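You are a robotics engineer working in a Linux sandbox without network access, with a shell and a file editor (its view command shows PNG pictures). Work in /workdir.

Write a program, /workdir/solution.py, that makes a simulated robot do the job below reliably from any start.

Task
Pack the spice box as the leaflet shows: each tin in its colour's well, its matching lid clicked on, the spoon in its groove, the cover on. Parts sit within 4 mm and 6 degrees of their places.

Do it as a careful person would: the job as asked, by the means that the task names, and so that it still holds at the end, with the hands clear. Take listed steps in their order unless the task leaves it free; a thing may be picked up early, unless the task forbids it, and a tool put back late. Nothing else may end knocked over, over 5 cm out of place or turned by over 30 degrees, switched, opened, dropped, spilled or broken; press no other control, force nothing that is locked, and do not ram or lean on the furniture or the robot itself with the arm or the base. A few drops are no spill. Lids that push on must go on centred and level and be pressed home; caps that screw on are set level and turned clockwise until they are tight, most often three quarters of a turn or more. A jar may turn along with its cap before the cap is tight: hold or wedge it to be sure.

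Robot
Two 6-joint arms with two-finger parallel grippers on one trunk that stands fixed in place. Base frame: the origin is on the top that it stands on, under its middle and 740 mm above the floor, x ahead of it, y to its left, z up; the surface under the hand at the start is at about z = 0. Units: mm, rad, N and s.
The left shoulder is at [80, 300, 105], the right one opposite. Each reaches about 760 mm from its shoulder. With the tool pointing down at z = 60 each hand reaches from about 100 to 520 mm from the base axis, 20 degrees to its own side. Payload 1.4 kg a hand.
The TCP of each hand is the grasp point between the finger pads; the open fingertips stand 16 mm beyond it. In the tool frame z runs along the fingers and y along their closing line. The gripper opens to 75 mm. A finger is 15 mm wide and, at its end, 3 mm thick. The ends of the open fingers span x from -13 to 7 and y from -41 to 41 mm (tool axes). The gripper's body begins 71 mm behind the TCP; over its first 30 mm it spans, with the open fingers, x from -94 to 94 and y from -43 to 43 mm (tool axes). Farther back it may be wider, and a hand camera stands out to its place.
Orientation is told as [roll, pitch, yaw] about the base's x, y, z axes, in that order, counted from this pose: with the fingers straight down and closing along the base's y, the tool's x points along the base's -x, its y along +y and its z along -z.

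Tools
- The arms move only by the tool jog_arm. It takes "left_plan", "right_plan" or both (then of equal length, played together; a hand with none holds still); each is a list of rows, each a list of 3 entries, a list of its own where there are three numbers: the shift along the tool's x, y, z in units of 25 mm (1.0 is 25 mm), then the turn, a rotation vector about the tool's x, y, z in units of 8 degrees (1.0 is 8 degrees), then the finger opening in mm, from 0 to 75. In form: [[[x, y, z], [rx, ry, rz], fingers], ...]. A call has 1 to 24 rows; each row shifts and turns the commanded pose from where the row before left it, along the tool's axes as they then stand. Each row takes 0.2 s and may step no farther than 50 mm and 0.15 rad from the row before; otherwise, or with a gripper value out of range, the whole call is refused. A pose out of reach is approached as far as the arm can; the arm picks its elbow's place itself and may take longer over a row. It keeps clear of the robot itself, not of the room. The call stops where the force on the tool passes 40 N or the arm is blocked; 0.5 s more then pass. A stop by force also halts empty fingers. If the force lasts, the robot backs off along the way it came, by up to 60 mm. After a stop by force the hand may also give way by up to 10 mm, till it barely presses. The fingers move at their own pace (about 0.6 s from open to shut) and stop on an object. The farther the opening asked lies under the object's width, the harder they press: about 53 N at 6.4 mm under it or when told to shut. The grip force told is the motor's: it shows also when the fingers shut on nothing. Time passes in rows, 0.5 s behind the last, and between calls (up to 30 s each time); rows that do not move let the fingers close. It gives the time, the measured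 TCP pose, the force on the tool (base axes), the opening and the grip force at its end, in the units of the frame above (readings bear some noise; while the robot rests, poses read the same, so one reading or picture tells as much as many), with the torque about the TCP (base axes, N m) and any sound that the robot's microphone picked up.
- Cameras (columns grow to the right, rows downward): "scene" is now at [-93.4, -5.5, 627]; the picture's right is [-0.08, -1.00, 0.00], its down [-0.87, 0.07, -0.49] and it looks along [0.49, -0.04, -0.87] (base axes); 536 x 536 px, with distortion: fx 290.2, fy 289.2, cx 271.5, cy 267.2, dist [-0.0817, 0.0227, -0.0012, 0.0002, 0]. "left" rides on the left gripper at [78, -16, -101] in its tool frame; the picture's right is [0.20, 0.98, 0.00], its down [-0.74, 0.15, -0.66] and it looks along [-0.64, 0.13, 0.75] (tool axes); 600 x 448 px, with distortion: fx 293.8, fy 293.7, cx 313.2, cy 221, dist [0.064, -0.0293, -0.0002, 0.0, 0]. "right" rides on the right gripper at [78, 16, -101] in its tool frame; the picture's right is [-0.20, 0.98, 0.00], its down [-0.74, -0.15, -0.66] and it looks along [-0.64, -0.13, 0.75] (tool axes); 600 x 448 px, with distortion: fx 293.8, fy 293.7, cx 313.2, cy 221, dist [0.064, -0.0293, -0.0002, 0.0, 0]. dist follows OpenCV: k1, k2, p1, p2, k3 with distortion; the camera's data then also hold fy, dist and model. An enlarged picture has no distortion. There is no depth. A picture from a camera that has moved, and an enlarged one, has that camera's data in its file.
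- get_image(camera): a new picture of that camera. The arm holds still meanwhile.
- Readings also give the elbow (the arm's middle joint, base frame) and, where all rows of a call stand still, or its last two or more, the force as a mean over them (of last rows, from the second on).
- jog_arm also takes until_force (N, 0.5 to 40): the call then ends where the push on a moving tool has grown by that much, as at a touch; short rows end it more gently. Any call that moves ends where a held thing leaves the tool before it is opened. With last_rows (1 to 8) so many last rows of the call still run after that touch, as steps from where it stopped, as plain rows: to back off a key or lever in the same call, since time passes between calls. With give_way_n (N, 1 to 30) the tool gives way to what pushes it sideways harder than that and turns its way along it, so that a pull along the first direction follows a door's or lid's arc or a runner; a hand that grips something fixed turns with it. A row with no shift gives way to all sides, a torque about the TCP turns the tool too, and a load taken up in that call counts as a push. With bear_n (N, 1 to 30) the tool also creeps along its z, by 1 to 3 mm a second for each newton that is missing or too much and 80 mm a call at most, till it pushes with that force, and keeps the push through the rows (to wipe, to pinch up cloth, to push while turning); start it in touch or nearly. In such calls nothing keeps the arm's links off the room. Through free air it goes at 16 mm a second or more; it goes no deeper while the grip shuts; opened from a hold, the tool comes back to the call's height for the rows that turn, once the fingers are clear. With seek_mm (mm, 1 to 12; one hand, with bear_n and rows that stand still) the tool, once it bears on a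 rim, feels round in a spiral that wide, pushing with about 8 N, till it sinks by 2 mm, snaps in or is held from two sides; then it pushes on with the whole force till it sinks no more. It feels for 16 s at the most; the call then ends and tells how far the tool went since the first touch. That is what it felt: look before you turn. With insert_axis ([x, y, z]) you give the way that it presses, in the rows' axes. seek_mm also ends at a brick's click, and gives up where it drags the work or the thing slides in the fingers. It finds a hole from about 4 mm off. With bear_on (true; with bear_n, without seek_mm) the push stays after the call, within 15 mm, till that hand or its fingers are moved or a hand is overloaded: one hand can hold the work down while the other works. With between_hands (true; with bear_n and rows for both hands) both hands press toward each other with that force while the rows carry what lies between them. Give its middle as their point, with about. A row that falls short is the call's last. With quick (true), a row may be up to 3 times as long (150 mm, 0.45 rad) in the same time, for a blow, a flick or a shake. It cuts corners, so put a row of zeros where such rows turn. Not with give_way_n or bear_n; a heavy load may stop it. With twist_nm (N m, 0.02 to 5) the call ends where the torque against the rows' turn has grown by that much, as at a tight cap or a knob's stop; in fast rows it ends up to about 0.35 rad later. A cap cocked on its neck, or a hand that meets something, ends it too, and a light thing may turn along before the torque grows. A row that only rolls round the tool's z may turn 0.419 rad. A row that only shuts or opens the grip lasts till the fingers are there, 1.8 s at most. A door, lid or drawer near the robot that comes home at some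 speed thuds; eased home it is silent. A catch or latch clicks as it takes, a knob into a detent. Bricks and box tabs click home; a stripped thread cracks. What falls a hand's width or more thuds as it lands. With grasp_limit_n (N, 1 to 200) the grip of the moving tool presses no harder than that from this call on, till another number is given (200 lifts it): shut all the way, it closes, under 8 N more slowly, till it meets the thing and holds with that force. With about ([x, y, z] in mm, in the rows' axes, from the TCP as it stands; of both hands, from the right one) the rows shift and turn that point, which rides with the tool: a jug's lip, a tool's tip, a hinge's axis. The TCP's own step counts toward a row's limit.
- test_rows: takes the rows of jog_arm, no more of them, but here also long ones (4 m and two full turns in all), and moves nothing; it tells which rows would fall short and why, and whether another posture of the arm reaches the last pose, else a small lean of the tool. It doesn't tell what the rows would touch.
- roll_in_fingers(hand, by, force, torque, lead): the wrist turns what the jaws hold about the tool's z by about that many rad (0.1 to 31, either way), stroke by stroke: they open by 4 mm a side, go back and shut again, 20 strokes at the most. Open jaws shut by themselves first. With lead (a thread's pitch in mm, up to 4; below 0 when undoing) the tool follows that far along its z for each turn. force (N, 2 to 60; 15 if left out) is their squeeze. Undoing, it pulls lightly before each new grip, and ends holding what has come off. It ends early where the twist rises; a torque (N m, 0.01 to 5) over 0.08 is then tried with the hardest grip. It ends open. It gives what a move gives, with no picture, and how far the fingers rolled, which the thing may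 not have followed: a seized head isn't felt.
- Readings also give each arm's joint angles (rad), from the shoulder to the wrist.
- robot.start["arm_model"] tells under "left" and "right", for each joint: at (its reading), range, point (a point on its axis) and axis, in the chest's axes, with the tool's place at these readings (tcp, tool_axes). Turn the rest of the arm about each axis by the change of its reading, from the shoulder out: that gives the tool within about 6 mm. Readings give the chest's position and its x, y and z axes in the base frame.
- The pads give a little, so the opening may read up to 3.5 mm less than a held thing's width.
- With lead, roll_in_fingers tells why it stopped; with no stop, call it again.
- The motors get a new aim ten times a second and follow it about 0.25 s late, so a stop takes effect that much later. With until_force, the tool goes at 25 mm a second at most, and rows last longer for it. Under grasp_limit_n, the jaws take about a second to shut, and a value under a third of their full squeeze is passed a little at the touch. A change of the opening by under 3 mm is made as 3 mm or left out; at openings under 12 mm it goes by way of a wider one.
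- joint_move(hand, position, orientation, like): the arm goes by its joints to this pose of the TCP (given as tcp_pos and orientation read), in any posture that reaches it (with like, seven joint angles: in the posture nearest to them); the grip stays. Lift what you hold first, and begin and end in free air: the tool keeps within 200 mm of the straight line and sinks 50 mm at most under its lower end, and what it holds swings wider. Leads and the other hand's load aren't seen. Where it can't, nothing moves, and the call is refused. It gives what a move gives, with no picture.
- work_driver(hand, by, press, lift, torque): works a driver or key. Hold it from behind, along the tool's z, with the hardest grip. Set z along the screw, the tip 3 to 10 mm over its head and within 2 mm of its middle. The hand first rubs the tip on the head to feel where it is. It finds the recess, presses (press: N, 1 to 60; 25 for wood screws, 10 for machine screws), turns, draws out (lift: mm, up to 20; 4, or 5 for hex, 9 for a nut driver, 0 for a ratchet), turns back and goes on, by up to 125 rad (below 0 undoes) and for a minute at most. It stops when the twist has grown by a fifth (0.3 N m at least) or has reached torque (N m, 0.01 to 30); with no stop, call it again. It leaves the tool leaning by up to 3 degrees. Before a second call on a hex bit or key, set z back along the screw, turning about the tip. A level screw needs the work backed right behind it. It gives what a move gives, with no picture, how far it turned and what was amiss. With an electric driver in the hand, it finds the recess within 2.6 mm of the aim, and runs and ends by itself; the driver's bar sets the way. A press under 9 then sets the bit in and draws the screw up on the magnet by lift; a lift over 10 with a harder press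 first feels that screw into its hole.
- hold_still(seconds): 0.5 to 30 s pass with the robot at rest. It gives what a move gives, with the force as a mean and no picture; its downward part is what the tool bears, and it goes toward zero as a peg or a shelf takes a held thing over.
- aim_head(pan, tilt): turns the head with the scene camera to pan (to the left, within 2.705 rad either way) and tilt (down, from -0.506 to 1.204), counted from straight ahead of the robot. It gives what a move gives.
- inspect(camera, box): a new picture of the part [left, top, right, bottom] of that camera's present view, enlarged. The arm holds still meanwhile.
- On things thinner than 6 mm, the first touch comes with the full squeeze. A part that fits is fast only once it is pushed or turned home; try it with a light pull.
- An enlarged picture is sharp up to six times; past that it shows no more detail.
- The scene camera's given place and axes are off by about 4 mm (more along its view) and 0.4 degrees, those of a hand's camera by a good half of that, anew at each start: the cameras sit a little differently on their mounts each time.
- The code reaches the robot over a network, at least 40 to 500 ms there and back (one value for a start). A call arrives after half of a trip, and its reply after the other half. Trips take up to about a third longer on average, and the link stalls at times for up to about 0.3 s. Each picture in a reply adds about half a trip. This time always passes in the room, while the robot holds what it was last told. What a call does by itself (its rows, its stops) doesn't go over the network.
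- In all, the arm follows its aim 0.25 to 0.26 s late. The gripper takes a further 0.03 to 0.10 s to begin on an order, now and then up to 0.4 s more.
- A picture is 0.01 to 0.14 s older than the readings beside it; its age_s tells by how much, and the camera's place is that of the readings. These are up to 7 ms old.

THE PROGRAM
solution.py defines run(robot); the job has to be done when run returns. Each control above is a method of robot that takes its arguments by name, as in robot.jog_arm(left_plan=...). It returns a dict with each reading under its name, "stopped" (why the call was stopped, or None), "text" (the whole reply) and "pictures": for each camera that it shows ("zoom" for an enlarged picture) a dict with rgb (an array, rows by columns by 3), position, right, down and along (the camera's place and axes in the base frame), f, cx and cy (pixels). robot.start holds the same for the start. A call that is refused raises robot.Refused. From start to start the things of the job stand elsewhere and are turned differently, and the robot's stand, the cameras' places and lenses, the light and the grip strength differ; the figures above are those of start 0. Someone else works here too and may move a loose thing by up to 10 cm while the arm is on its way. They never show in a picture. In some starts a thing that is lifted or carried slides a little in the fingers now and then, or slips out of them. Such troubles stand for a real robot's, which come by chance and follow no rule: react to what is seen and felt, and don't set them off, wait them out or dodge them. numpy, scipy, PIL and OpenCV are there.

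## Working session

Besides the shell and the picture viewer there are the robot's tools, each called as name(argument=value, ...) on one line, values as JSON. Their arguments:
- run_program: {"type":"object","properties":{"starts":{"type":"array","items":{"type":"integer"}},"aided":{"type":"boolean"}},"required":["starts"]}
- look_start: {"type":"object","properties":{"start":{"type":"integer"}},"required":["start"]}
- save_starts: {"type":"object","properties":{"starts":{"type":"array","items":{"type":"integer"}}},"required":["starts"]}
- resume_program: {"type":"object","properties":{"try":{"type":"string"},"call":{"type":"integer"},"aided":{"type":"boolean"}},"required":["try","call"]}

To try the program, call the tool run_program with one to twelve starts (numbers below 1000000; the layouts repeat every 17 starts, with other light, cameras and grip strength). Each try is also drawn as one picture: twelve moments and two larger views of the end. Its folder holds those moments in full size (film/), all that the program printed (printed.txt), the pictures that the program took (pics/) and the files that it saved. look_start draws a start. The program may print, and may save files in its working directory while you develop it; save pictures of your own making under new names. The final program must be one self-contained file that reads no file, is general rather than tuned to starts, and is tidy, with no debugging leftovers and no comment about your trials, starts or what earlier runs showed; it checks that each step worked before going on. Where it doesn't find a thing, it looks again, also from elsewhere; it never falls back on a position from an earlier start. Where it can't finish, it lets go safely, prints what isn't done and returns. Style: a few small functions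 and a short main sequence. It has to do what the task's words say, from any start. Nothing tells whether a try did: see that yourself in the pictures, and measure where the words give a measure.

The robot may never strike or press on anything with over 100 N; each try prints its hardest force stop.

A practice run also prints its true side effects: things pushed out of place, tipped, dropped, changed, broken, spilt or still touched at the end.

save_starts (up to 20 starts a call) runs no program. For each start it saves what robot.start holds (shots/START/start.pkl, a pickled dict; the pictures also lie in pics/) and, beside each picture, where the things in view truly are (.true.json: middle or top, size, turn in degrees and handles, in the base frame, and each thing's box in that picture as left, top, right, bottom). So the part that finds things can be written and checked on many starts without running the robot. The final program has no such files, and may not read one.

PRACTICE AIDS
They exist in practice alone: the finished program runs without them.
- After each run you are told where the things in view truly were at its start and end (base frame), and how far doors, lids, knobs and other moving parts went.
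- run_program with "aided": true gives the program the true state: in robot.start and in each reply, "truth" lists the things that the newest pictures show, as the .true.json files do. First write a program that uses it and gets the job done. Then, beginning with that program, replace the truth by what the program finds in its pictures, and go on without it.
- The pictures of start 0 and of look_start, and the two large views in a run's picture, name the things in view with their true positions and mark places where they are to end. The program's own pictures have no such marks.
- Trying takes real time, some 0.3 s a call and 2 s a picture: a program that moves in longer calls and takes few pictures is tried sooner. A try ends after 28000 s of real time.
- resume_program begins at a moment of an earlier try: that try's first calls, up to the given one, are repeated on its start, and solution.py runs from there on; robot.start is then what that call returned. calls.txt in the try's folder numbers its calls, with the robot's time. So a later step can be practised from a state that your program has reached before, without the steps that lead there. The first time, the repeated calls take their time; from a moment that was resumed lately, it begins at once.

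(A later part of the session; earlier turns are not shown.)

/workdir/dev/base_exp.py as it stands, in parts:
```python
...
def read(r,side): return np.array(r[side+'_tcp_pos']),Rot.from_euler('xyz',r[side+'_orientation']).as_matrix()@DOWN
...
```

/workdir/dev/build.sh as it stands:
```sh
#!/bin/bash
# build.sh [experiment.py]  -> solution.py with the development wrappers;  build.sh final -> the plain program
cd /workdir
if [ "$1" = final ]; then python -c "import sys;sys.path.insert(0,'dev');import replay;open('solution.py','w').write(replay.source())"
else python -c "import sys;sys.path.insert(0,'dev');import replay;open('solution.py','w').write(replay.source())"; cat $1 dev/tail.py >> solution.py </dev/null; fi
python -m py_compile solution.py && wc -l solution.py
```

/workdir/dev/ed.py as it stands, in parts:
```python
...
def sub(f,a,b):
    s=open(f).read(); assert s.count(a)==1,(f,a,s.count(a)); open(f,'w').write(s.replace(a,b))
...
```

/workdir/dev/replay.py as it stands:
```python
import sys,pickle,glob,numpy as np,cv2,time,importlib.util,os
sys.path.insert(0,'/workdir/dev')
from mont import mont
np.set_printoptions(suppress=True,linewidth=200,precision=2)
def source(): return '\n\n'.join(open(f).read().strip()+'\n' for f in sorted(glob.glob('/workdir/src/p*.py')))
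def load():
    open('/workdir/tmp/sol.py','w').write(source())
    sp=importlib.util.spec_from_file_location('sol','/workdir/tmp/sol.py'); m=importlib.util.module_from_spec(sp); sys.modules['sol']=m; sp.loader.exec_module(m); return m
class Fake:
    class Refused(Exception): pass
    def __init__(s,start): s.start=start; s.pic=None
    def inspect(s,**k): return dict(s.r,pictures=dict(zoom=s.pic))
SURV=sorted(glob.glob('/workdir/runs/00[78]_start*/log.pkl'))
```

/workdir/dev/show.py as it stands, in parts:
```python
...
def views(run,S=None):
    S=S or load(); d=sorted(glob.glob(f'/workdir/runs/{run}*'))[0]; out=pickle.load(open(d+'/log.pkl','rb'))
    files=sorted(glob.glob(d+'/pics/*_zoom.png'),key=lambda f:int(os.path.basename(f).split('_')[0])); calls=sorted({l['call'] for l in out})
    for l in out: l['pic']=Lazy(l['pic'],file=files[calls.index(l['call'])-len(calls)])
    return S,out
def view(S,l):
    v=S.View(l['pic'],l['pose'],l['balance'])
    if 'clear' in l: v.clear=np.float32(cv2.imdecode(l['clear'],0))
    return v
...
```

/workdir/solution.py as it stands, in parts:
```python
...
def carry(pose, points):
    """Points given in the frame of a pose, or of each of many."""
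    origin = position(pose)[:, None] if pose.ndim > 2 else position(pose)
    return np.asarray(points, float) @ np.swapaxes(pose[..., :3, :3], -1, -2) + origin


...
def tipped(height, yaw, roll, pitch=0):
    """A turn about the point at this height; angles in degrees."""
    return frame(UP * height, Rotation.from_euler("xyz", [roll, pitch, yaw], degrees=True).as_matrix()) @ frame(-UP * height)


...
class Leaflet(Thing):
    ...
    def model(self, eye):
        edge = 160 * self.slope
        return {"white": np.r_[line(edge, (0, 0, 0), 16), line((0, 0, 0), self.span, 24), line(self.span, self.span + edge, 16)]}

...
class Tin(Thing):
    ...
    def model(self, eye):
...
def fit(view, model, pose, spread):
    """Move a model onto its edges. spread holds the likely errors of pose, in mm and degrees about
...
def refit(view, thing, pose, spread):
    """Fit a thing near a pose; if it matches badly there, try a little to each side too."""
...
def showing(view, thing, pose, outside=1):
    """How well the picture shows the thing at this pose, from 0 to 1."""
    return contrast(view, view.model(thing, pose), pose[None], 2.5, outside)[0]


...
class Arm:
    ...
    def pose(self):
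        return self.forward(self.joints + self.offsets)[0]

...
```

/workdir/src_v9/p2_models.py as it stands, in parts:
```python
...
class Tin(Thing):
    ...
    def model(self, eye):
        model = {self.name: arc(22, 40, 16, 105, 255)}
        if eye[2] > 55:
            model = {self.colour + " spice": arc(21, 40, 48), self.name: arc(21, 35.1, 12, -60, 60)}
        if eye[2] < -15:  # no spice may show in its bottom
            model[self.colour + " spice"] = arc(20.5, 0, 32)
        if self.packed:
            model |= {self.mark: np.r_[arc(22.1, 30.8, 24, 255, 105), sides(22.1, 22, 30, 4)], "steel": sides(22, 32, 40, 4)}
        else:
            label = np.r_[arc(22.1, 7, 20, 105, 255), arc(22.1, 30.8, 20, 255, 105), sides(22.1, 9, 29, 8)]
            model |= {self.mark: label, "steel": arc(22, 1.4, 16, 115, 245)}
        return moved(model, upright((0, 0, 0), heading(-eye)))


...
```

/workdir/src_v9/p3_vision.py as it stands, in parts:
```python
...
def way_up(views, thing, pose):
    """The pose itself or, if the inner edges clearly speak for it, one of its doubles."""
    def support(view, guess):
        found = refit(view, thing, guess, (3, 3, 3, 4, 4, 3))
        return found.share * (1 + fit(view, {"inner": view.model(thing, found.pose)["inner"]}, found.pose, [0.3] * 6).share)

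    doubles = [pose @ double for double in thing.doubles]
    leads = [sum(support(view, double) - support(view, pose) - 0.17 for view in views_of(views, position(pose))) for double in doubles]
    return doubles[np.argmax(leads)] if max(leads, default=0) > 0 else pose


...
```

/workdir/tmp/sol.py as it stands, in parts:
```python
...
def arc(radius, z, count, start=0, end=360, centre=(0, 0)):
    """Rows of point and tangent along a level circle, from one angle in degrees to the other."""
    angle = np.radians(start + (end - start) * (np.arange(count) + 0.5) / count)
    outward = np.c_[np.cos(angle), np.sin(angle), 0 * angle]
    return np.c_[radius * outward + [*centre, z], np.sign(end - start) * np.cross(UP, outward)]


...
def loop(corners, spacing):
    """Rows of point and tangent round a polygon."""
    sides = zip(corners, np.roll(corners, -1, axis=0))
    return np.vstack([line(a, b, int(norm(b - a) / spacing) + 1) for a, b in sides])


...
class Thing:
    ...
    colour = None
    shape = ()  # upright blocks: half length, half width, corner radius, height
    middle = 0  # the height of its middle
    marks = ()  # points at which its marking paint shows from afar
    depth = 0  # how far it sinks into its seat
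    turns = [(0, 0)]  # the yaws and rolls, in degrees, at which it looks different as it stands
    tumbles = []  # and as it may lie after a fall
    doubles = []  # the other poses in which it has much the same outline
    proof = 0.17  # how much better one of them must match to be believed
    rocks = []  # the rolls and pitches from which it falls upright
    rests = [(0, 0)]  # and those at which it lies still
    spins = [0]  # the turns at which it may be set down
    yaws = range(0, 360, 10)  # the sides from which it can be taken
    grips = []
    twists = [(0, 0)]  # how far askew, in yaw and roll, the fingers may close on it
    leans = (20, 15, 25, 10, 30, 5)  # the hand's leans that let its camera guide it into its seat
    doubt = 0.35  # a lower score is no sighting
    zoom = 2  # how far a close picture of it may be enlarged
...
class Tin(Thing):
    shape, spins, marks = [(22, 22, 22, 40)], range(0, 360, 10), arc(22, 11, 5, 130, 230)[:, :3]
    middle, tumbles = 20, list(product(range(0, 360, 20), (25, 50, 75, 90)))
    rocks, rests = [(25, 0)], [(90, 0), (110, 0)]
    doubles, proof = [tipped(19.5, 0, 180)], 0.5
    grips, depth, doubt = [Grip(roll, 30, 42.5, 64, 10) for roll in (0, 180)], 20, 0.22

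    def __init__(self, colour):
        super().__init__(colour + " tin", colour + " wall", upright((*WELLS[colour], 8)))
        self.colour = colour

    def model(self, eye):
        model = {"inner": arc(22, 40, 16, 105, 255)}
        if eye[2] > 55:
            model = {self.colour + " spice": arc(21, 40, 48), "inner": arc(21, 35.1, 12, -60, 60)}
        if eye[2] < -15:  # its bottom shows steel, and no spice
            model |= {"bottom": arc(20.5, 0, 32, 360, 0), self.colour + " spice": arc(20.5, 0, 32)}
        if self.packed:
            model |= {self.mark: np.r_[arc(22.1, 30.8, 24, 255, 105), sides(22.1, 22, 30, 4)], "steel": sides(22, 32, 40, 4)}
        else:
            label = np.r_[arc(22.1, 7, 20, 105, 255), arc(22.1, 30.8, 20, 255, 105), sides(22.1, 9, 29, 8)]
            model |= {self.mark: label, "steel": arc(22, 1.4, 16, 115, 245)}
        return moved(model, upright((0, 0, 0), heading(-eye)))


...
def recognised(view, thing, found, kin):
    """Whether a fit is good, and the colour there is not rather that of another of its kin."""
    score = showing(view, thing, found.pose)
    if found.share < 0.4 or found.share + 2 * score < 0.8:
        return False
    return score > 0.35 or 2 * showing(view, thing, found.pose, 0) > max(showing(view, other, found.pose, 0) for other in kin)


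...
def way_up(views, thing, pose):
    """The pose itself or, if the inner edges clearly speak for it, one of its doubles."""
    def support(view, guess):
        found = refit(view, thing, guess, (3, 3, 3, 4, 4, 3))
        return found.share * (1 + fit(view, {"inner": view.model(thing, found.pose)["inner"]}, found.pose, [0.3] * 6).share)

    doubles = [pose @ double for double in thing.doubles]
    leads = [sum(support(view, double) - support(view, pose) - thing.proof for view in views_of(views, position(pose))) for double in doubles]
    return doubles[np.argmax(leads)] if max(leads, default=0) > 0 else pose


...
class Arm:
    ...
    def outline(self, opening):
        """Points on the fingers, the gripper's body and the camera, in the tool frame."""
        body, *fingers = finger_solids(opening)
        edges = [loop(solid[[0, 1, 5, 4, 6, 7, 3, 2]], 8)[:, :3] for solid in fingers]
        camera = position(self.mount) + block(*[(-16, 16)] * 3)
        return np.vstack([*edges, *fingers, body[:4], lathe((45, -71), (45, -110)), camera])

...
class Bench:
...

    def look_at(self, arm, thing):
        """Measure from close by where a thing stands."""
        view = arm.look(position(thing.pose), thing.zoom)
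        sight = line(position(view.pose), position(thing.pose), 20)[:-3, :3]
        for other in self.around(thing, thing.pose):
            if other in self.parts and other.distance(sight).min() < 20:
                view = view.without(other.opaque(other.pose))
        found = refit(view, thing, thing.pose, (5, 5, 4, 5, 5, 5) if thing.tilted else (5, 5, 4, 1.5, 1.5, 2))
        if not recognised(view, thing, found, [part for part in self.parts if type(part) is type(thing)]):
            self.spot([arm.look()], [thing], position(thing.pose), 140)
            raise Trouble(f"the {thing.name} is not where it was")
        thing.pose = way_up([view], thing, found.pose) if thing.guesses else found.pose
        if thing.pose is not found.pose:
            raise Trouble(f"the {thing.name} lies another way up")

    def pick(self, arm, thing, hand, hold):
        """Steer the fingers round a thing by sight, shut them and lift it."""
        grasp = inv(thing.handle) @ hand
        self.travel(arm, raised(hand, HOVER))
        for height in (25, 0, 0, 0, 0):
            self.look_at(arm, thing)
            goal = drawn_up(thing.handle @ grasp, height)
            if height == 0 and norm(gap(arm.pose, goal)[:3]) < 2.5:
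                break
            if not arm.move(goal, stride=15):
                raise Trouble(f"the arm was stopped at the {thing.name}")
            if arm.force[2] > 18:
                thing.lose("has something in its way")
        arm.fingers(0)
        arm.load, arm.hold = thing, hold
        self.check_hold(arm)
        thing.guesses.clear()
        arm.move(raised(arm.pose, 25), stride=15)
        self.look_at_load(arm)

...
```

```bash
cd /workdir && cat dev/ed.py | head -20; dev/build.sh >/dev/null 2>&1; cat > tmp/tflip2.py <<'E'
import sys; sys.path.insert(0,'/workdir/dev')
from replay import *
import show
cv2.setNumThreads(1)
S=load(); FL=S.tipped(19.5,0,180)
def sup(v,t,g):
    F=S.refit(v,t,g,(3,3,3,4,4,3)); return [F.share,S.fit(v,{'inner':v.model(t,F.pose)['inner']},F.pose,[.3]*6).share,S.showing(v,t,F.pose)]
import re
rows=[]
for run in sys.argv[1:]:
    L=show.views(run,S)[1]; txt=open(sorted(glob.glob(f'/workdir/runs/{run}*'))[0]+'/out.txt').read()
    for col,i in re.findall(r'fit look_at (\w+) tin v(\d+)',txt):
        l=L[int(i)]; f=[f for f in l['fits'] if f['who']=='look_at']
        if not f: continue
        f=f[-1]; t=S.Tin(col); v=show.view(S,l); P=f['pose']
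        a,b=sup(v,t,P),sup(v,t,P@FL); eye=S.carry(np.linalg.inv(P),v.pose[:3,3])
        print(run,i,f'{col:7} up {P[2,2]:5.2f} eyez {eye[2]:5.0f}',np.round(a,2),np.round(b,2),f'old {b[0]*(1+b[1])-a[0]*(1+a[1]):5.2f} new {b[0]+b[2]-a[0]-a[2]:5.2f}',flush=True)
E
nproc; for r in 102 103 104 105 106 107; do python tmp/tflip2.py 040_start$r > tmp/fl_$r.txt 2>&1 & done; wait; cat tmp/fl_10*.txt | wc -l; cat tmp/fl_10*.txt | awk '$NF>-0.1 || $(NF-2)>0.2'; cp tmp/final_v9.py solution.py
```

```text
p1='src/p1_base.py'; p2='src/p2_models.py'; p3='src/p3_vision.py'; p4='src/p4_arm.py'; p5='src/p5_task.py'
def sub(f,a,b):
    s=open(f).read(); assert s.count(a)==1,(f,a,s.count(a)); open(f,'w').write(s.replace(a,b))
def cut(f,a,b,new):
    s=open(f).read(); i=s.index(a); j=s.index(b,i) if b else len(s); open(f,'w').write(s[:i]+new+s[j:])
2
158
040_start102 23 red     up  1.00 eyez   208 [0.78 0.42 0.6 ] [ 0.8   0.75 -0.16] old  0.29 new -0.75
040_start102 49 red     up -0.24 eyez  -129 [ 0.47  0.85 -0.  ] [0.45 0.   0.16] old -0.43 new  0.14
040_start102 93 red     up -0.02 eyez   -16 [0.8  0.81 0.19] [0.45 0.06 0.53] old -0.97 new -0.01
040_start102 94 red     up -0.02 eyez   -18 [0.88 0.94 0.24] [0.44 0.06 0.62] old -1.24 new -0.05
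040_start102 95 red     up -0.02 eyez   -17 [0.83 0.94 0.22] [0.45 0.06 0.58] old -1.13 new -0.02
040_start103 103 blue    up -0.02 eyez   171 [0.7  0.   0.24] [ 0.81  0.69 -0.15] old  0.67 new -0.28
040_start103 104 blue    up -0.00 eyez    14 [0.64 0.   0.64] [0.96 1.   0.63] old  1.28 new  0.32
040_start103 105 blue    up  0.10 eyez   175 [0.77 0.   0.28] [ 0.75  0.94 -0.08] old  0.69 new -0.37
040_start103 106 blue    up -0.01 eyez     5 [0.64 0.   0.62] [0.95 1.   0.63] old  1.27 new  0.32
040_start103 173 yellow  up  1.00 eyez   153 [0.65 0.   0.3 ] [0.93 0.88 0.42] old  1.09 new  0.40
040_start104 23 black   up  1.00 eyez   204 [0.77 0.   0.18] [ 0.89  0.69 -0.08] old  0.74 new -0.14
040_start104 24 black   up  1.00 eyez   194 [0.76 0.33 0.15] [ 0.87  0.69 -0.09] old  0.46 new -0.13
040_start104 25 black   up  0.99 eyez   168 [0.7  0.83 0.11] [ 0.79  0.62 -0.06] old -0.01 new -0.09
040_start104 48 black   up  1.00 eyez   198 [0.77 0.33 0.12] [ 0.88  0.69 -0.05] old  0.47 new -0.06
040_start104 50 black   up  1.00 eyez   213 [0.78 0.   0.18] [ 0.84  0.88 -0.09] old  0.80 new -0.21
040_start104 51 black   up -1.00 eyez  -110 [ 0.7   0.19 -0.03] [0.81 1.   0.47] old  0.79 new  0.61
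040_start104 108 green   up  1.00 eyez   211 [0.76 0.67 0.36] [ 0.91  0.75 -0.23] old  0.33 new -0.44
040_start105 23 brown   up  1.00 eyez   209 [ 0.  0. -0.] [ 0.  0. -0.] old  0.00 new -0.00
040_start105 46 brown   up  1.00 eyez   211 [0.74 0.33 0.57] [ 0.8   0.81 -0.17] old  0.46 new -0.68
040_start105 47 brown   up  1.00 eyez   191 [0.77 0.42 0.55] [ 0.87  0.69 -0.14] old  0.37 new -0.60
```

```bash
cd /workdir && python - <<'E'
import sys; sys.path.insert(0,'dev')
from ed import *
sub(p2,"    proof = 0.17  # how much better one of them must match to be believed\n","")
sub(p2,"    doubles, proof = [tipped(19.5, 0, 180)], 0.5\n","    doubles = [tipped(19.5, 0, 180)]\n")
sub(p2,'model = {"inner": arc(22, 40, 16, 105, 255)}','model = {self.name: arc(22, 40, 16, 105, 255)}')
sub(p2,'"inner": arc(21, 35.1, 12, -60, 60)}','self.name: arc(21, 35.1, 12, -60, 60)}')
sub(p3,'''    """The pose itself or, if the inner edges clearly speak for it, one of its doubles."""
    def support(view, guess):
        found = refit(view, thing, guess, (3, 3, 3, 4, 4, 3))
        return found.share * (1 + fit(view, {"inner": view.model(thing, found.pose)["inner"]}, found.pose, [0.3] * 6).share)
''','''    """The pose itself or one of its doubles, if the inner edges or else the paints clearly speak for that."""
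    def support(view, guess):
        found = refit(view, thing, guess, (3, 3, 3, 4, 4, 3))
        model = view.model(thing, found.pose)
        if "inner" not in model:
            return found.share + showing(view, thing, found.pose)
        return found.share * (1 + fit(view, {"inner": model["inner"]}, found.pose, [0.3] * 6).share)
''')
sub(p3,"- thing.proof for view","- 0.17 for view")
sub(p4,"np.vstack([*edges, *fingers, body[:4], lathe","np.vstack([*edges, *fingers, loop(body[[0, 1, 3, 2]], 12)[:, :3], body[:4], lathe")
E
for r in 102 103 104 105 106 107; do grep -v test_rows runs/040_start$r/out.txt | grep -B3 "not where it was" | grep "fit look_at\|not where" | cut -c1-150 | sed "s/^/$r /"; done
```

```text
102  217.7 #114       fit look_at red tin v49 0.49/67 sc-0.07 d [-7.6  5.  14.8] [ 5.5 -3.1 -2.5] at [212.4  15.5  29. ]
102  217.7 #115 STAGING TROUBLE the red tin is not where it was
103  998.8 #507       fit look_at yellow tin v203 0.90/119 sc0.00 d [-0.1  1.6  0. ] [-5.3  2.4  0.4] at [198.1 -23.2  27. ]
103  998.8 #508 TROUBLE the yellow tin is not where it was
103 1111.0 #561       fit look_at yellow tin v228 0.82/108 sc0.01 d [-0.1  1.7 -0.3] [-1.   0.4  0.7] at [198.2 -23.5  27.1]
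103 1111.0 #562 TROUBLE the yellow tin is not where it was
104  108.6 #53       fit look_at black tin v25 0.76/100 sc0.11 d [ 0.3 -2.1  0.2] [-2.7  0.3  2.8] at [ 348.2 -396.3    7.8]
104  108.6 #54 STAGING TROUBLE the black tin is not where it was
104  221.4 #105       fit look_at black tin v48 0.78/103 sc0.13 d [ 4.5  1.4 16.3] [-1.5 -3.4 -2.4] at [ 348.9 -392.8    7.9]
104  221.4 #106 STAGING TROUBLE the black tin is not where it was
104  238.0 #112       fit look_at black tin v51 0.85/58 sc-0.23 d [ 0.6  4.1 -2.2] [ 2.6  4.2 -5.9] at [ 348.  -388.2   44.9]
104  238.0 #113 STAGING TROUBLE the black tin is not where it was
104  640.7 #316       fit look_at green tin v135 0.79/120 sc0.04 d [-0.3 -0.3 -0.2] [-0.1 -0.1 -0.1] at [206.3  -3.1  20.3]
104  640.7 #317 STAGING TROUBLE the green tin is not where it was
105  117.9 #49       fit look_at brown tin v23 0.00/0 sc-0.00 d [ 2.6 -0.6  0.8] [-0.4 -0.   0.8] at [354.1 372.4  -3.5]
105  117.9 #50 STAGING TROUBLE the brown tin is not where it was
105  386.8 #172       fit look_at brown tin v76 0.82/125 sc0.09 d [ 0.4 -0.3 -0.6] [ 0.8  1.2 -0.6] at [213.4  -3.6  22.3]
105  386.8 #173 STAGING TROUBLE the brown tin is not where it was
```

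```bash
cd /workdir && dev/build.sh >/dev/null; python dev/show.py 040_start102 49 040_start103 203 228 040_start104 25 48 51 135 040_start105 23 76 2>&1 | tail -3;  cp tmp/final_v9.py solution.py
```

```text
(no output)
```

View /workdir/tmp/a.png

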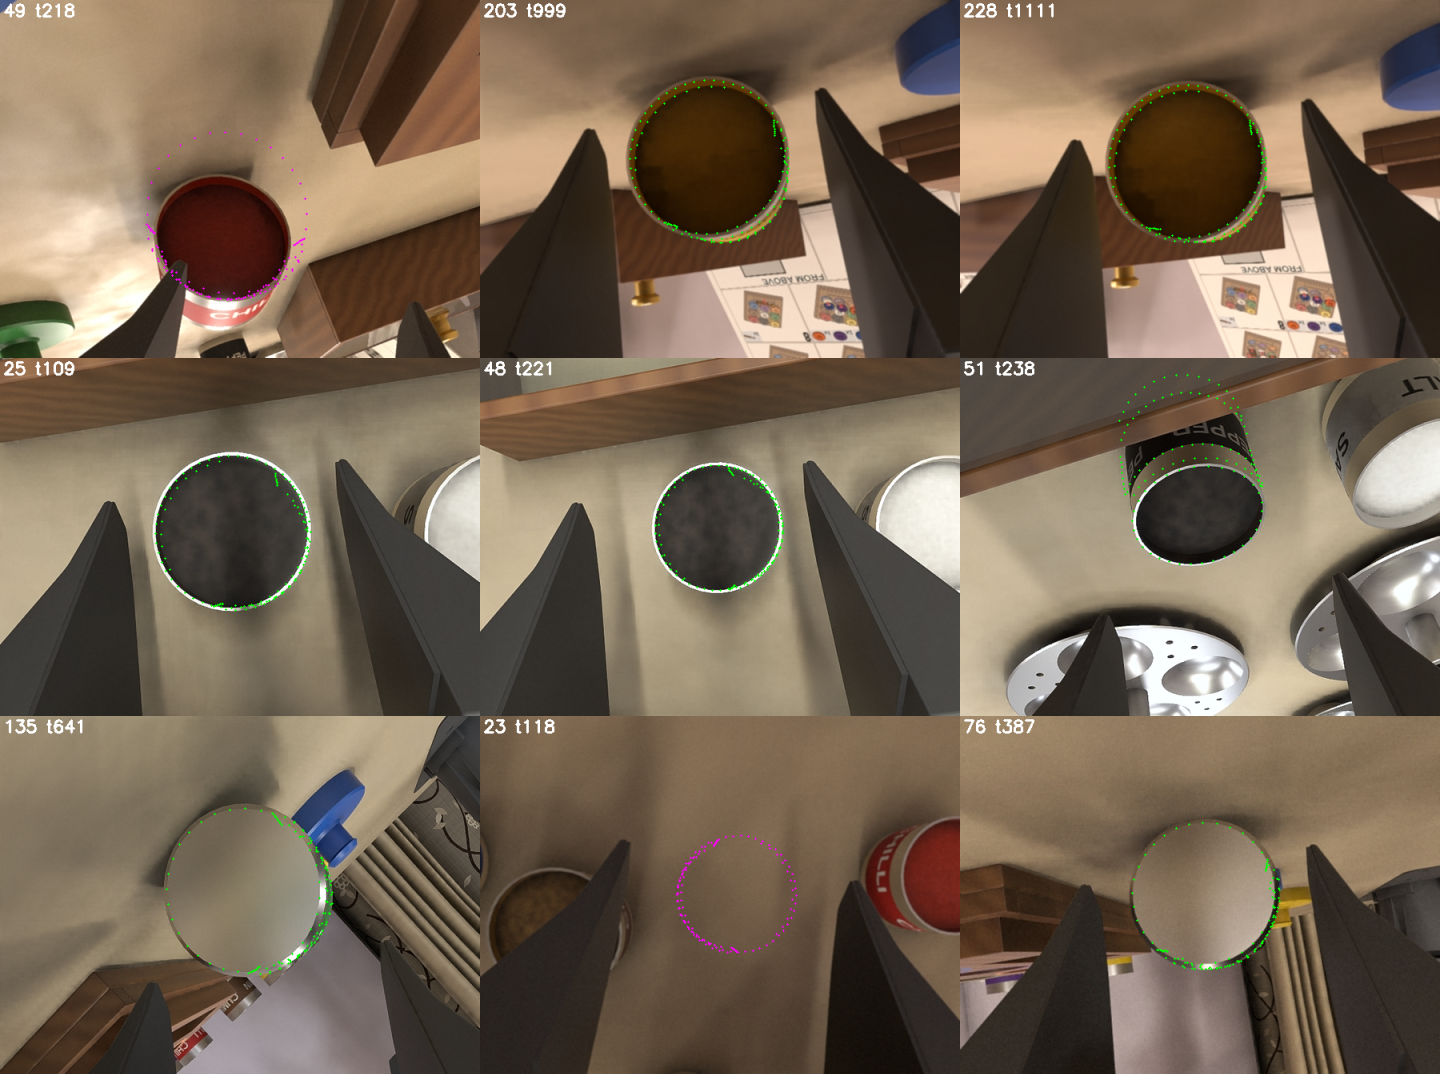

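```bash
cd /workdir && python - <<'E'
import sys; sys.path.insert(0,'dev')
from ed import *
sub(p5,'''    def look_at(self, arm, thing):
        """Measure from close by where a thing stands."""''','''    def look_at(self, arm, thing, again):
        """Measure from close by where a thing stands. A fallen one need not show its colour again."""''')
sub(p5,'''        if not recognised(view, thing, found, [part''','''        known = again and thing.tilted and found.share > 0.7
        if not known and not recognised(view, thing, found, [part''')
sub(p5,"self.look_at(arm, thing)\n","self.look_at(arm, thing, again=height == 0)\n")
E
grep -n "look_at" dev/tail.py | head; dev/build.sh; cat tmp/treg.py
```

```text
1422 solution.py
import sys; sys.path.insert(0,'/workdir/dev')
from offline import *
cv2.setNumThreads(1)
S=load(); fa=S.find_all; got=[]
def find_all(*a):
    r=fa(*a); got.append(list(r)); return r
S.find_all=find_all
CASES={'034_start160':[(1,'purple tin',(366,120))],'034_start157':[(1,'brown tin',(370,280)),(2,'cover',None)],'034_start158':[(2,'green tin',(290,200))],'034_start161':[(1,'yellow tin',(450,170)),(2,'brown tin',None)],'034_start156':[(0,'white tin',None),(0,'spoon',None),(0,'brown lid',None),(0,'white lid',None),(1,'black tin',None)],'033_start152':[(2,'blue tin',None),(3,'orange lid',None),(4,'cover',None)]}
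def report(tag,B,views,t):
    got.clear(); t.guesses=[]; old=t.pose; t0=time.time(); B.spot_anywhere(views,t)
    def best(fs):
        if not fs: return '-'
        o=max(fs,key=lambda o:o.score); return f'{o.score:.2f}@{S.carry(o.pose,S.UP*t.middle).round().astype(int)}/{np.degrees(np.arccos(o.pose[2,2])):.0f}'
    print(tag,f'{t.name:11}',best([S.Find(t,0,t.pose)])[4:],'|',*[best(g) for g in got],f'{time.time()-t0:.0f}s',flush=True); t.pose=old
    for v in views: v.maps.clear()
for run in sys.argv[1:]:
    R=Run(S,run); B=R.B; by={t.name:t for t in B.parts}
    for k,name,last in CASES[run]:
        t=R.pack_until(name) if k else by[name]; views=[v for _,v,_ in R.tour(k)]
        if k: B.take_stock(views)
        if last: t.last=np.r_[last,90]
        report(run[-3:]+f' {k}',B,views,t)
```

```bash
cd /workdir && (python tmp/treg.py 034_start160 034_start157 034_start158 034_start161 > tmp/r1.txt 2>&1 & python tmp/treg.py 034_start156 033_start152 > tmp/r2.txt 2>&1; wait); cat tmp/r1.txt tmp/r2.txt | grep -v test_rows | cut -c1-170 | tail -30
```

```text
Still running in the background as job /tmp/bash_jobs.1000/f280090b6bda (pid 5214).
```

```bash
cd /workdir && cat tmp/r1.txt tmp/r2.txt | grep -v test_rows | cut -c1-170 | tail -30
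```

```text
160 1 purple tin  @[352 161  40]/134 | 0.11@[357  97  37]/3 0.19@[352 161  40]/134 0.13@[  32 -310   32]/76 12s
157 1 brown tin   @[391 253  22]/91 | 0.20@[437 105   8]/3 0.24@[473 125  21]/117 0.36@[391 253  22]/91 32s
157 2 cover       @[ 273 -156   29]/1 | 0.30@[ 273 -156   29]/1 - 0.28@[ 272 -157   30]/1 18s
158 2 green tin   @[298 175  43]/7 | 0.39@[300 177  43]/1 0.41@[298 175  43]/7 0.06@[  49 -322   18]/83 9s
161 1 yellow tin  @[449 153  44]/59 | 0.12@[448 169  31]/2 0.19@[449 153  44]/59 0.05@[ 570 -383   -5]/132 10s
161 2 brown tin   @[338 370  15]/2 | 0.43@[339 370  14]/2 0.29@[113 530  23]/92 0.43@[338 370  15]/2 14s
156 0 white tin   @[ 398 -382   21]/0 | 0.30@[ 398 -382   21]/0 0.18@[224 479  20]/85 0.29@[ 403 -382   12]/2 67s
156 0 spoon       @[554 174   0]/1 | 0.56@[554 174   0]/1 0.49@[555 174  -1]/95 0.54@[555 173  -1]/6 63s
156 0 brown lid   @[ 481 -387   -5]/6 | 0.46@[ 482 -387   -7]/2 0.47@[ 481 -387   -5]/6 0.48@[ 481 -387   -6]/6 24s
156 0 white lid   @[511 382   2]/4 | 0.50@[511 382   2]/1 0.51@[511 382   2]/4 0.51@[511 382   2]/4 24s
156 1 black tin   @[ 350 -389   15]/5 | 0.38@[ 351 -389   15]/1 0.37@[ 351 -390   13]/4 0.39@[ 350 -389   15]/5 19s
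152 2 blue tin    @[293 367  23]/6 | 0.28@[292 367  22]/2 0.30@[293 367  23]/6 0.30@[292 368  23]/4 13s
152 3 orange lid  @[194  -2   6]/5 | 0.55@[194  -2   7]/1 0.56@[194  -2   6]/5 0.56@[194  -2   7]/6 10s
152 4 cover       @[ 287 -121   28]/1 | 0.26@[ 287 -121   28]/1 - 0.26@[ 287 -121   27]/1 17s
```

```bash
cd /workdir && rm -rf src_v10 && cp -r src src_v10 && dev/build.sh dev/x_flip.py && df -h . | tail -1 && free -m | head -2
```

```text
1455 solution.py
/dev/vda        252G  4.4G   77G   6% /
               total        used        free      shared  buff/cache   available
Mem:            3984         334        3522          13         366        3650
```

run_program(starts=[103,104,106])

```text
start 103: the program ran to its end; ended at 816 s after 416 calls; force stops 0; side effects: none; picture: runs/041_start103/film.png
truly, at the start (base frame, mm): spice box middle [407.0, 112.0, 14.0], turned -88.0 degrees; yellow turmeric tin middle [359.0, 263.0, 20.0], turned -91.0 degrees; black pepper tin middle [366.0, -396.0, 20.0], turned -81.0 degrees; red chilli tin middle [448.0, 345.0, 20.0], turned -87.0 degrees; green fennel tin middle [249.0, 267.0, 20.0], turned -55.0 degrees; white salt tin middle [432.0, -397.0, 20.0], turned -88.0 degrees; brown cumin tin middle [374.0, 393.0, 20.0], turned -104.0 degrees; orange sambar tin middle [194.0, -335.0, 20.0], turned -89.0 degrees; purple mustard tin middle [429.0, 269.0, 20.0], turned -102.0 degrees; blue dal tin middle [283.0, 361.0, 20.0], turned -111.0 degrees; spice spoon middle [584.0, 180.0, 10.0], turned -77.0 degrees; spice box cover middle [389.0, -249.0, 40.0], turned -89.0 degrees; yellow tin lid middle [192.0, 167.0, 12.0], turned -22.0 degrees; black tin lid middle [486.0, -47.0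, 12.0], turned 14.0 degrees; red tin lid middle [498.0, 264.0, 12.0], turned 0.0 degrees; green tin lid middle [103.0, -110.0, 12.0], turned 1.0 degrees
truly, at the end (base frame, mm): spice box middle [407.0, 112.0, 14.0], turned -88.0 degrees; yellow turmeric tin middle [482.0, 175.0, 28.0], turned -102.0 degrees; black pepper tin middle [366.0, -396.0, 20.0], turned -81.0 degrees; red chilli tin middle [448.0, 345.0, 20.0], turned -87.0 degrees; green fennel tin middle [249.0, 267.0, 20.0], turned -55.0 degrees; white salt tin middle [432.0, -397.0, 20.0], turned -88.0 degrees; brown cumin tin middle [374.0, 393.0, 20.0], turned -104.0 degrees; orange sambar tin middle [194.0, -335.0, 20.0], turned -89.0 degrees; purple mustard tin middle [429.0, 269.0, 20.0], turned -102.0 degrees; blue dal tin middle [367.0, 51.0, 28.0], turned 101.0 degrees; spice spoon middle [584.0, 180.0, 10.0], turned -77.0 degrees; spice box cover middle [389.0, -249.0, 40.0], turned -89.0 degrees; yellow tin lid middle [192.0, 167.0, 12.0], turned -22.0 degrees; black tin lid middle [486.0, -47.0, 12.0], turned 14.0 degrees; red tin lid middle [498.0, 264.0, 12.0], turned 0.0 degrees; green tin lid middle [103.0, -110.0, 12.0], turned 1.0 degrees
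blue:True/4 yellow:True/1

start 104: the program ran to its end; ended at 1165 s after 587 calls; force stops 0; side effects: none; picture: runs/041_start104/film.png
truly, at the start (base frame, mm): spice box middle [398.0, 111.0, 14.0], turned -98.0 degrees; yellow turmeric tin middle [360.0, 285.0, 20.0], turned -77.0 degrees; black pepper tin middle [368.0, -381.0, 20.0], turned -101.0 degrees; red chilli tin middle [432.0, 368.0, 20.0], turned -98.0 degrees; green fennel tin middle [236.0, 277.0, 20.0], turned -86.0 degrees; white salt tin middle [441.0, -389.0, 20.0], turned -84.0 degrees; brown cumin tin middle [353.0, 367.0, 20.0], turned -100.0 degrees; orange sambar tin middle [185.0, -344.0, 20.0], turned -62.0 degrees; purple mustard tin middle [430.0, 274.0, 20.0], turned -96.0 degrees; blue dal tin middle [273.0, 395.0, 20.0], turned -111.0 degrees; spice spoon middle [587.0, 166.0, 10.0], turned -86.0 degrees; spice box cover middle [400.0, -232.0, 40.0], turned -89.0 degrees; yellow tin lid middle [211.0, 206.0, 12.0], turned -14.0 degrees; black tin lid middle [434.0, -85.0, 12.0], turned -1.0 degrees; red tin lid middle [496.0, 281.0, 12.0], turned 2.0 degrees; green tin lid middle [201.0, -140.0, 12.0], turned -2.0 degrees
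truly, at the end (base frame, mm): spice box middle [398.0, 111.0, 14.0], turned -98.0 degrees; yellow turmeric tin middle [360.0, 285.0, 20.0], turned -77.0 degrees; black pepper tin middle [474.0, 101.0, 28.0], turned -86.0 degrees; red chilli tin middle [432.0, 368.0, 20.0], turned -98.0 degrees; green fennel tin middle [424.0, 168.0, 28.0], turned 155.0 degrees; white salt tin middle [441.0, -389.0, 20.0], turned -84.0 degrees; brown cumin tin middle [353.0, 367.0, 20.0], turned -100.0 degrees; orange sambar tin middle [185.0, -344.0, 20.0], turned -62.0 degrees; purple mustard tin middle [430.0, 274.0, 20.0], turned -96.0 degrees; blue dal tin middle [273.0, 395.0, 20.0], turned -111.0 degrees; spice spoon middle [587.0, 166.0, 10.0], turned -86.0 degrees; spice box cover middle [400.0, -232.0, 40.0], turned -89.0 degrees; yellow tin lid middle [211.0, 206.0, 12.0], turned -14.0 degrees; black tin lid middle [434.0, -85.0, 12.0], turned -1.0 degrees; red tin lid middle [496.0, 281.0, 12.0], turned 2.0 degrees; green tin lid middle [201.0, -140.0, 12.0], turned -2.0 degrees
black:True/2 green:True/3

start 106: the program ran to its end; ended at 1992 s after 968 calls; force stops 0; side effects: none; picture: runs/041_start106/film.png
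truly, at the start (base frame, mm): spice box middle [411.0, 105.0, 14.0], turned -89.0 degrees; yellow turmeric tin middle [360.0, 260.0, 20.0], turned -60.0 degrees; black pepper tin middle [366.0, -390.0, 20.0], turned -104.0 degrees; red chilli tin middle [436.0, 340.0, 20.0], turned -71.0 degrees; green fennel tin middle [285.0, 253.0, 20.0], turned -93.0 degrees; white salt tin middle [443.0, -386.0, 20.0], turned -87.0 degrees; brown cumin tin middle [340.0, 366.0, 20.0], turned -79.0 degrees; purple mustard tin middle [433.0, 273.0, 20.0], turned -90.0 degrees; blue dal tin middle [242.0, 356.0, 20.0], turned -78.0 degrees; spice spoon middle [609.0, 179.0, 10.0], turned -103.0 degrees; spice box cover middle [409.0, -235.0, 40.0], turned -92.0 degrees; yellow tin lid middle [211.0, 203.0, 12.0], turned 1.0 degrees; black tin lid middle [472.0, -75.0, 12.0], turned 35.0 degrees; red tin lid middle [522.0, 281.0, 12.0], turned 11.0 degrees; green tin lid middle [144.0, -82.0, 12.0], turned 14.0 degrees; white tin lid middle [516.0, 397.0, 12.0], turned -17.0 degrees
truly, at the end (base frame, mm): spice box middle [411.0, 105.0, 14.0], turned -89.0 degrees; yellow turmeric tin middle [360.0, 260.0, 20.0], turned -60.0 degrees; black pepper tin middle [366.0, -390.0, 20.0], turned -104.0 degrees; red chilli tin middle [436.0, 340.0, 20.0], turned -71.0 degrees; green fennel tin middle [285.0, 253.0, 20.0], turned -93.0 degrees; white salt tin middle [70.0, -10.0, 22.0], turned 0.0 degrees; brown cumin tin middle [340.0, 366.0, 20.0], turned -79.0 degrees; orange sambar tin middle [148.0, -375.0, 20.0], turned -84.0 degrees; purple mustard tin middle [433.0, 273.0, 20.0], turned -90.0 degrees; blue dal tin middle [370.0, 44.0, 28.0], turned -89.0 degrees; spice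 spoon middle [609.0, 179.0, 10.0], turned -103.0 degrees; spice box cover middle [409.0, -235.0, 40.0], turned -92.0 degrees; yellow tin lid middle [211.0, 203.0, 12.0], turned 1.0 degrees; black tin lid middle [472.0, -75.0, 12.0], turned 35.0 degrees; red tin lid middle [522.0, 281.0, 12.0], turned 11.0 degrees; green tin lid middle [144.0, -82.0, 12.0], turned 14.0 degrees
white:False/8 blue:True/5
```

```bash
cd /workdir && cp tmp/final_v9.py solution.py; for r in 103 104 106; do echo == $r; grep -v test_rows runs/041_start$r/out.txt | grep "TROUBLE\|DROPPED\|  pick \|anywhere\|let_go yaw" | cut -c1-130; done
```

```text
== 103
 100.2 #47   pick left blue tin [269.  372.3  38.6] yaw 78 lean -39 roll -0
 127.1 #62   let_go yaw -95 lean 46 roll 5 in box [-153.8  -96.7   19.2] F [-0.5, 1.5, 4.1]
 198.2 #110    anywhere blue tin mid [206.9 -22.6  18.9] axis [-0.1  0.9  0.4] tilt 68 views 28-48
 198.2 #111   pick right blue tin [208.4 -37.2  16.8] yaw 97 lean 42 roll -2
 253.6 #130   let_go yaw -13 lean -27 roll 0 in box [-159.6  -84.4   43.4] F [2.7, -1.2, 6.7]
 257.7 #133 DROPPED blue
 329.9 #179    anywhere blue tin mid [221.6 -45.4  21.4] axis [-0.1 -0.  -1. ] tilt 175 views 56-76
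 329.9 #180   pick right blue tin [221.  -48.6  39.9] yaw 50 lean 46 roll 6
 364.0 #183 TROUBLE the blue tin is not where it was
 436.1 #229    anywhere blue tin mid [147.6 -10.3  22.5] axis [ 0. -0. -1.] tilt 179 views 79-99
 436.1 #230   pick right blue tin [147.1 -14.4  41.7] yaw 86 lean 45 roll -1
 490.2 #247   let_go yaw 81 lean -26 roll -19 in box [-155.8  -92.6   33.1] F [-0.2, 1.7, 5.7]
 567.4 #296    anywhere blue tin mid [196.9 -48.3  20.8] axis [ 0.2 -1.  -0.2] tilt 100 views 106-126
 567.4 #297   pick right blue tin [200.8 -66.7  21.6] yaw 106 lean 50 roll -5
 625.5 #315   let_go yaw -13 lean -50 roll 6 in box [-157.   -86.5    3.6] F [3.8, 2.0, 13.0]
 634.2 #320   pick left blue tin [198.4 -36.8  52.8] yaw -68 lean 20 roll 0
 655.6 #339   let_go yaw -43 lean 20 roll 1 in box [1.  1.2 0.3] F [-0.2, 0.7, 0.5]
 659.7 #343 STAGING TROUBLE no plan to stage it
 659.7 #343 STAGING TROUBLE no plan to stage it
 659.7 #343 STAGING TROUBLE no plan to stage it
 659.7 #343 STAGING TROUBLE no plan to stage it
 659.7 #343 STAGING TROUBLE no plan to stage it
 659.7 #343 STAGING TROUBLE no plan to stage it
 659.7 #343 DROPPED yellow
 756.7 #388    anywhere yellow tin mid [344.  265.7  19.4] axis [0. 0. 1.] tilt 3 views 141-161
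 788.4 #390   pick left yellow tin [341.8 266.2  41.7] yaw -6 lean 17 roll -1
 808.9 #411   let_go yaw -19 lean 18 roll -1 in box [-0.   1.  -1.4] F [-2.4, -0.9, -1.6]
== 104
  68.4 #46   pick right black tin [ 343.  -397.1   37.4] yaw -96 lean -40 roll -1
 106.0 #50 STAGING TROUBLE the black tin is not where it was
 181.1 #97    anywhere black tin mid [ 344.3 -396.5   10.8] axis [ 0. -0.  1.] tilt 2 views 25-45
 181.1 #98   pick right black tin [ 344.4 -400.7   30.8] yaw -99 lean -40 roll -3
 219.0 #102 STAGING TROUBLE the black tin is not where it was
 294.9 #149    anywhere black tin mid [ 341.5 -395.9   17. ] axis [ 0.  -0.1  1. ] tilt 4 views 48-68
 294.9 #150   pick right black tin [ 341.4 -401.4   36.7] yaw -101 lean -43 roll -3
 333.0 #154 STAGING TROUBLE the black tin is not where it was
 408.9 #201    anywhere black tin mid [ 323.  -384.    51.1] axis [ 0.2 -0.7  0.7] tilt 43 views 71-91
 408.9 #201 STAGING TROUBLE no plan to stage it
 408.9 #201 STAGING TROUBLE no plan to stage it
 408.9 #201 STAGING TROUBLE no plan to stage it
 408.9 #201 DROPPED black
 508.7 #247    anywhere black tin mid [ 342.8 -395.4   14. ] axis [ 0. -0.  1.] tilt 3 views 92-112
 508.7 #248   pick right black tin [ 342.9 -399.4   36.1] yaw 80 lean 22 roll 2
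 559.2 #262   let_go yaw 71 lean 21 roll 0 in box [-257.2 -126.2   -6.8] F [0.8, -1.6, 9.3]
 568.2 #267   pick left black tin [197.8   2.3  42.4] yaw -62 lean 20 roll 0
 593.7 #293   let_go yaw -41 lean 20 roll 0 in box [-0.5 -0.6 -0.6] F [-0.5, -0.3, 2.2]
 597.8 #298   pick left green tin [245.4 258.2  40.1] yaw -109 lean -40 roll -1
 636.7 #312   let_go yaw -101 lean 48 roll -3 in box [-193.6 -192.6   16.2] F [-0.8, 0.1, 3.6]
 707.7 #360    anywhere green tin mid [203.    3.4  26.7] axis [-0.3 -1.   0.1] tilt 83 views 134-154
 739.2 #362   pick left green tin [208.4  21.3  28.5] yaw -105 lean 47 roll -2
 746.6 #366 STAGING TROUBLE the green tin is not where it was
 814.1 #411    anywhere green tin mid [206.1  15.7  20.7] axis [-0.1  1.   0.2] tilt 80 views 157-177
 814.1 #412   pick right green tin [208.3  -1.   21.6] yaw 94 lean 40 roll 5
 870.0 #428   let_go yaw -43 lean -32 roll -17 in box [-200.5 -184.3   43.5] F [0.7, -1.4, 5.1]
 874.1 #431 DROPPED green
 946.9 #477    anywhere green tin mid [207.3 -21.9  15.9] axis [-0. -0. -1.] tilt 179 views 183-203
 946.9 #478   pick right green tin [205.6 -25.2  35.1] yaw 61 lean 44 roll 0
 997.7 #492   let_go yaw -43 lean -47 roll -3 in box [-198.6 -184.1   20.6] F [-1.8, -4.3, 10.1]
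1074.0 #541    anywhere green tin mid [182.1   6.   19.2] axis [-0.8  0.6  0. ] tilt 90 views 209-229
1105.6 #543   pick left green tin [166.6  18.6  23.5] yaw -43 lean 50 roll 5
1127.1 #558   let_go yaw 180 lean -48 roll -4 in box [-195.  -188.6   -4.4] F [-0.5, 0.4, 4.6]
1131.3 #562   pick left green tin [201.   -1.5  45. ] yaw -62 lean 20 roll 0
1157.8 #582   let_go yaw -22 lean 20 roll 1 in box [ 0.9  1.1 -0.3] F [0.3, -0.1, 0.8]
== 106
  70.9 #46   pick right white tin [ 442.6 -391.2   41.3] yaw -103 lean -39 roll -1
 135.4 #66   let_go yaw 77 lean 52 roll 19 in box [-235.5  -93.6   14.1] F [-0.5, -0.9, 3.7]
 215.1 #115    anywhere white tin mid [196.7 -19.7  25.7] axis [-0.2  0.8  0.6] tilt 56 views 30-50
 215.1 #116   pick right white tin [200.1 -31.5  21.3] yaw 107 lean 46 roll -2
 252.9 #120 STAGING TROUBLE the white tin is not where it was
 330.1 #166    anywhere white tin mid [193.1 -14.6  23.7] axis [0. 0. 1.] tilt 1 views 53-73
 330.1 #166 STAGING TROUBLE no plan to stage it
 330.1 #166 STAGING TROUBLE no plan to stage it
 330.1 #166 DROPPED white
 433.0 #212    anywhere white tin mid [192.8 -14.7  23.8] axis [-0.  0.  1.] tilt 3 views 74-94
 464.7 #214   pick left white tin [191.4 -10.7  45.8] yaw -65 lean 22 roll -1
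 468.8 #217 TROUBLE the white tin is not where it was
 539.0 #262    anywhere white tin mid [198.2 -19.6  24.6] axis [-0.3  0.8  0.5] tilt 57 views 97-117
 539.0 #263   pick right white tin [191.8  -5.8  39.2] yaw 98 lean -21 roll -13
 581.1 #271 TROUBLE the white tin is not where it was
 658.4 #317    anywhere white tin mid [ 518.1 -167.8   60.4] axis [-0.  0.  1.] tilt 1 views 122-142
 658.4 #318   pick right white tin [ 514.6 -168.7   82.6] yaw 21 lean 21 roll -1
 691.8 #321 TROUBLE the white tin is not where it was
 766.0 #367    anywhere white tin mid [204.8  -9.5  13.9] axis [-0.2 -0.3  0.9] tilt 24 views 145-165
 766.0 #368   pick right white tin [197.8 -19.1  33. ] yaw 62 lean 43 roll -4
 800.1 #371 TROUBLE the white tin is not where it was
 876.9 #417    anywhere white tin mid [189.1 -17.9  33.4] axis [ 0.7 -0.2  0.7] tilt 45 views 168-188
 876.9 #418   pick right white tin [202.7 -26.2  49.3] yaw 53 lean 11 roll 46
 911.0 #421 TROUBLE the white tin is not where it was
 988.2 #467    anywhere white tin mid [568.4  54.4  27.2] axis [-0. -0.  1.] tilt 2 views 191-211
1019.9 #469   pick left white tin [564.5  55.1  48.5] yaw -18 lean 30 roll 2
1024.2 #472 TROUBLE the white tin is not where it was
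1096.6 #518    anywhere white tin mid [198.5 -17.6  23.4] axis [-0.3  0.8  0.5] tilt 57 views 214-234
1096.6 #519   pick right white tin [192.3  -3.9  38.1] yaw 98 lean -20 roll -13
1136.4 #525 TROUBLE the white tin is not where it was
1213.3 #571    anywhere white tin mid [193.3 -12.4  34.4] axis [-0. -1.  0.] tilt 88 views 238-258
1245.0 #573   pick left white tin [193.3 -25.   38. ] yaw -91 lean -10 roll -2
1249.2 #576 TROUBLE the white tin is not where it was
1249.2 #578   pick left blue tin [248.3 355.9  42.2] yaw 41 lean 52 roll 2
1297.1 #595   let_go yaw -151 lean -45 roll 2 in box [-142.2  -62.3   57.3] F [-1.2, -0.8, 13.2]
1376.0 #644    anywhere blue tin mid [285.6 -71.4  25. ] axis [ 0.8 -0.5 -0. ] tilt 92 views 266-286
1376.0 #645   pick right blue tin [268.8 -60.9  29.8] yaw -35 lean 48 roll 4
1428.0 #663   let_go yaw -49 lean -31 roll -23 in box [-181.2  -40.9   42. ] F [2.2, -2.6, 7.1]
1432.3 #666 DROPPED blue
1508.3 #712    anywhere blue tin mid [195.7 -19.1  25.7] axis [-0. -0. -1.] tilt 179 views 294-314
1508.3 #713   pick right blue tin [194.3 -22.6  44.1] yaw 63 lean 49 roll 1
1561.0 #731   let_go yaw 79 lean -20 roll -20 in box [-156.3  -64.5   30.8] F [-2.0, 0.0, 7.6]
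1641.9 #780    anywhere blue tin mid [215.5 -30.   26.1] axis [ 0.1 -1.  -0.3] tilt 106 views 322-342
1641.9 #781   pick right blue tin [213.3 -15.3  34.2] yaw 98 lean -14 roll -1
1694.5 #798   let_go yaw 104 lean -32 roll -36 in box [-155.4  -44.    16. ] F [0.2, -0.2, 8.4]
1775.8 #848    anywhere blue tin mid [249.1 -16.1  22.7] axis [ 0.4 -0.9  0.2] tilt 79 views 348-368
1807.5 #850   pick left blue tin [253.4 -27.2  28.1] yaw -68 lean -1 roll 3
1828.4 #868   let_go yaw -90 lean -0 roll 2 in box [-158.5  -39.8   12.6] F [-0.4, -0.3, 4.7]
1902.8 #916    anywhere blue tin mid [217.3 -15.   26.6] axis [-0.  -1.   0.1] tilt 85 views 376-396
1934.5 #918   pick left blue tin [216.1 -29.1  31. ] yaw -85 lean -15 roll 17
1956.9 #937   let_go yaw -81 lean 53 roll 11 in box [-154.1  -48.9   -0.1] F [-0.2, 1.1, 2.5]
1960.9 #941   pick left blue tin [221.7  -4.9  51.9] yaw -59 lean 20 roll 0
1983.7 #963   let_go yaw -40 lean 20 roll 0 in box [2.1 0.6 0.1] F [-1.4, 0.6, 1.9]
```

```bash
cd /workdir && grep -v test_rows runs/041_start106/out.txt | grep "fit look_at white" | cut -c1-150; dev/build.sh >/dev/null; python dev/show.py 041_start106 51 95 118 119 120 166 189 235 259 2>&1 | tail -3;  cp tmp/final_v9.py solution.py
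```

```text
 109.2 #49       fit look_at white tin v23 0.82/108 sc0.37 d [7.4 1.7 0.5] [-2.2 -2.4 -2.4] at [ 450.4 -386.     1.7]
 110.8 #51       fit look_at white tin v24 0.79/104 sc0.40 d [0.5 1.7 0.5] [-0.1  1.5 -0.3] at [ 450.9 -384.3    2.3]
 112.3 #53       fit look_at white tin v25 0.73/97 sc0.36 d [2.8 0.7 0.1] [ 1.7 -2.8 -1.1] at [ 453.7 -383.6    2.4]
 113.9 #55       fit look_at white tin v26 0.77/101 sc0.35 d [-0.9 -1.4 -0.2] [-0.5  1.2 -1.8] at [ 452.8 -385.     2.2]
 115.4 #57       fit look_at white tin v27 0.80/105 sc0.37 d [ 0.2 -0.9 -0. ] [ 0.6 -0.6 -1.6] at [ 453.  -385.9    2.1]
 252.9 #119       fit look_at white tin v51 0.34/52 sc-0.05 d [ 7.1 -4.2 14.7] [-10.1   2.4  -1.5] at [208.5 -39.9  29.4]
 468.8 #216       fit look_at white tin v95 0.27/35 sc0.16 d [ 0.9 -0.9  1.1] [ 2.4  0.5 -0.8] at [193.8 -16.5   4.9]
 576.7 #266       fit look_at white tin v118 0.42/56 sc0.38 d [-1.3  5.7  4.3] [ 3.9 10.2 -3.2] at [202.8 -29.6  18.1]
 578.9 #268       fit look_at white tin v119 0.42/55 sc0.32 d [ 0.6 -0.5  0.1] [-0.8 -1.8  0.7] at [203.4 -30.1  18.2]
 581.1 #270       fit look_at white tin v120 0.37/49 sc0.36 d [ 3.   4.1 -4. ] [ 5.6 -2.5  0.4] at [206.4 -26.   14.2]
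 691.8 #320       fit look_at white tin v143 0.17/23 sc0.06 d [-0.   3.1  5.9] [-0.3  0.3  0.6] at [ 518.3 -165.    46.3]
 800.1 #370       fit look_at white tin v166 0.38/50 sc0.12 d [ 7.  13.3  1.6] [ 6.9 -3.9  0.2] at [216.8  10.1  -2.8]
 911.0 #420       fit look_at white tin v189 0.30/37 sc0.12 d [12.4  2.7 -3.6] [ 1.7  1.8 -5.1] at [188.2 -10.4  15.8]
1024.2 #471       fit look_at white tin v212 0.40/53 sc0.10 d [  5.  -15.   -4.5] [-1.9 -0.7  0.6] at [573.4  39.9   2.7]
1134.3 #522       fit look_at white tin v235 0.41/54 sc0.36 d [-1.   3.9  5.3] [ 6.6 -0.8 -9.7] at [203.3 -29.4  17.7]
1136.4 #524       fit look_at white tin v236 0.38/50 sc0.33 d [ 1.1 -2.8  2.5] [-2.3 -4.4 -1.5] at [204.4 -32.2  20.3]
1249.2 #575       fit look_at white tin v259 0.89/136 sc-0.10 d [ 0.6  1.7 -8.8] [ 2.9 -0.7  0.9] at [194.    9.3  24.8]
```

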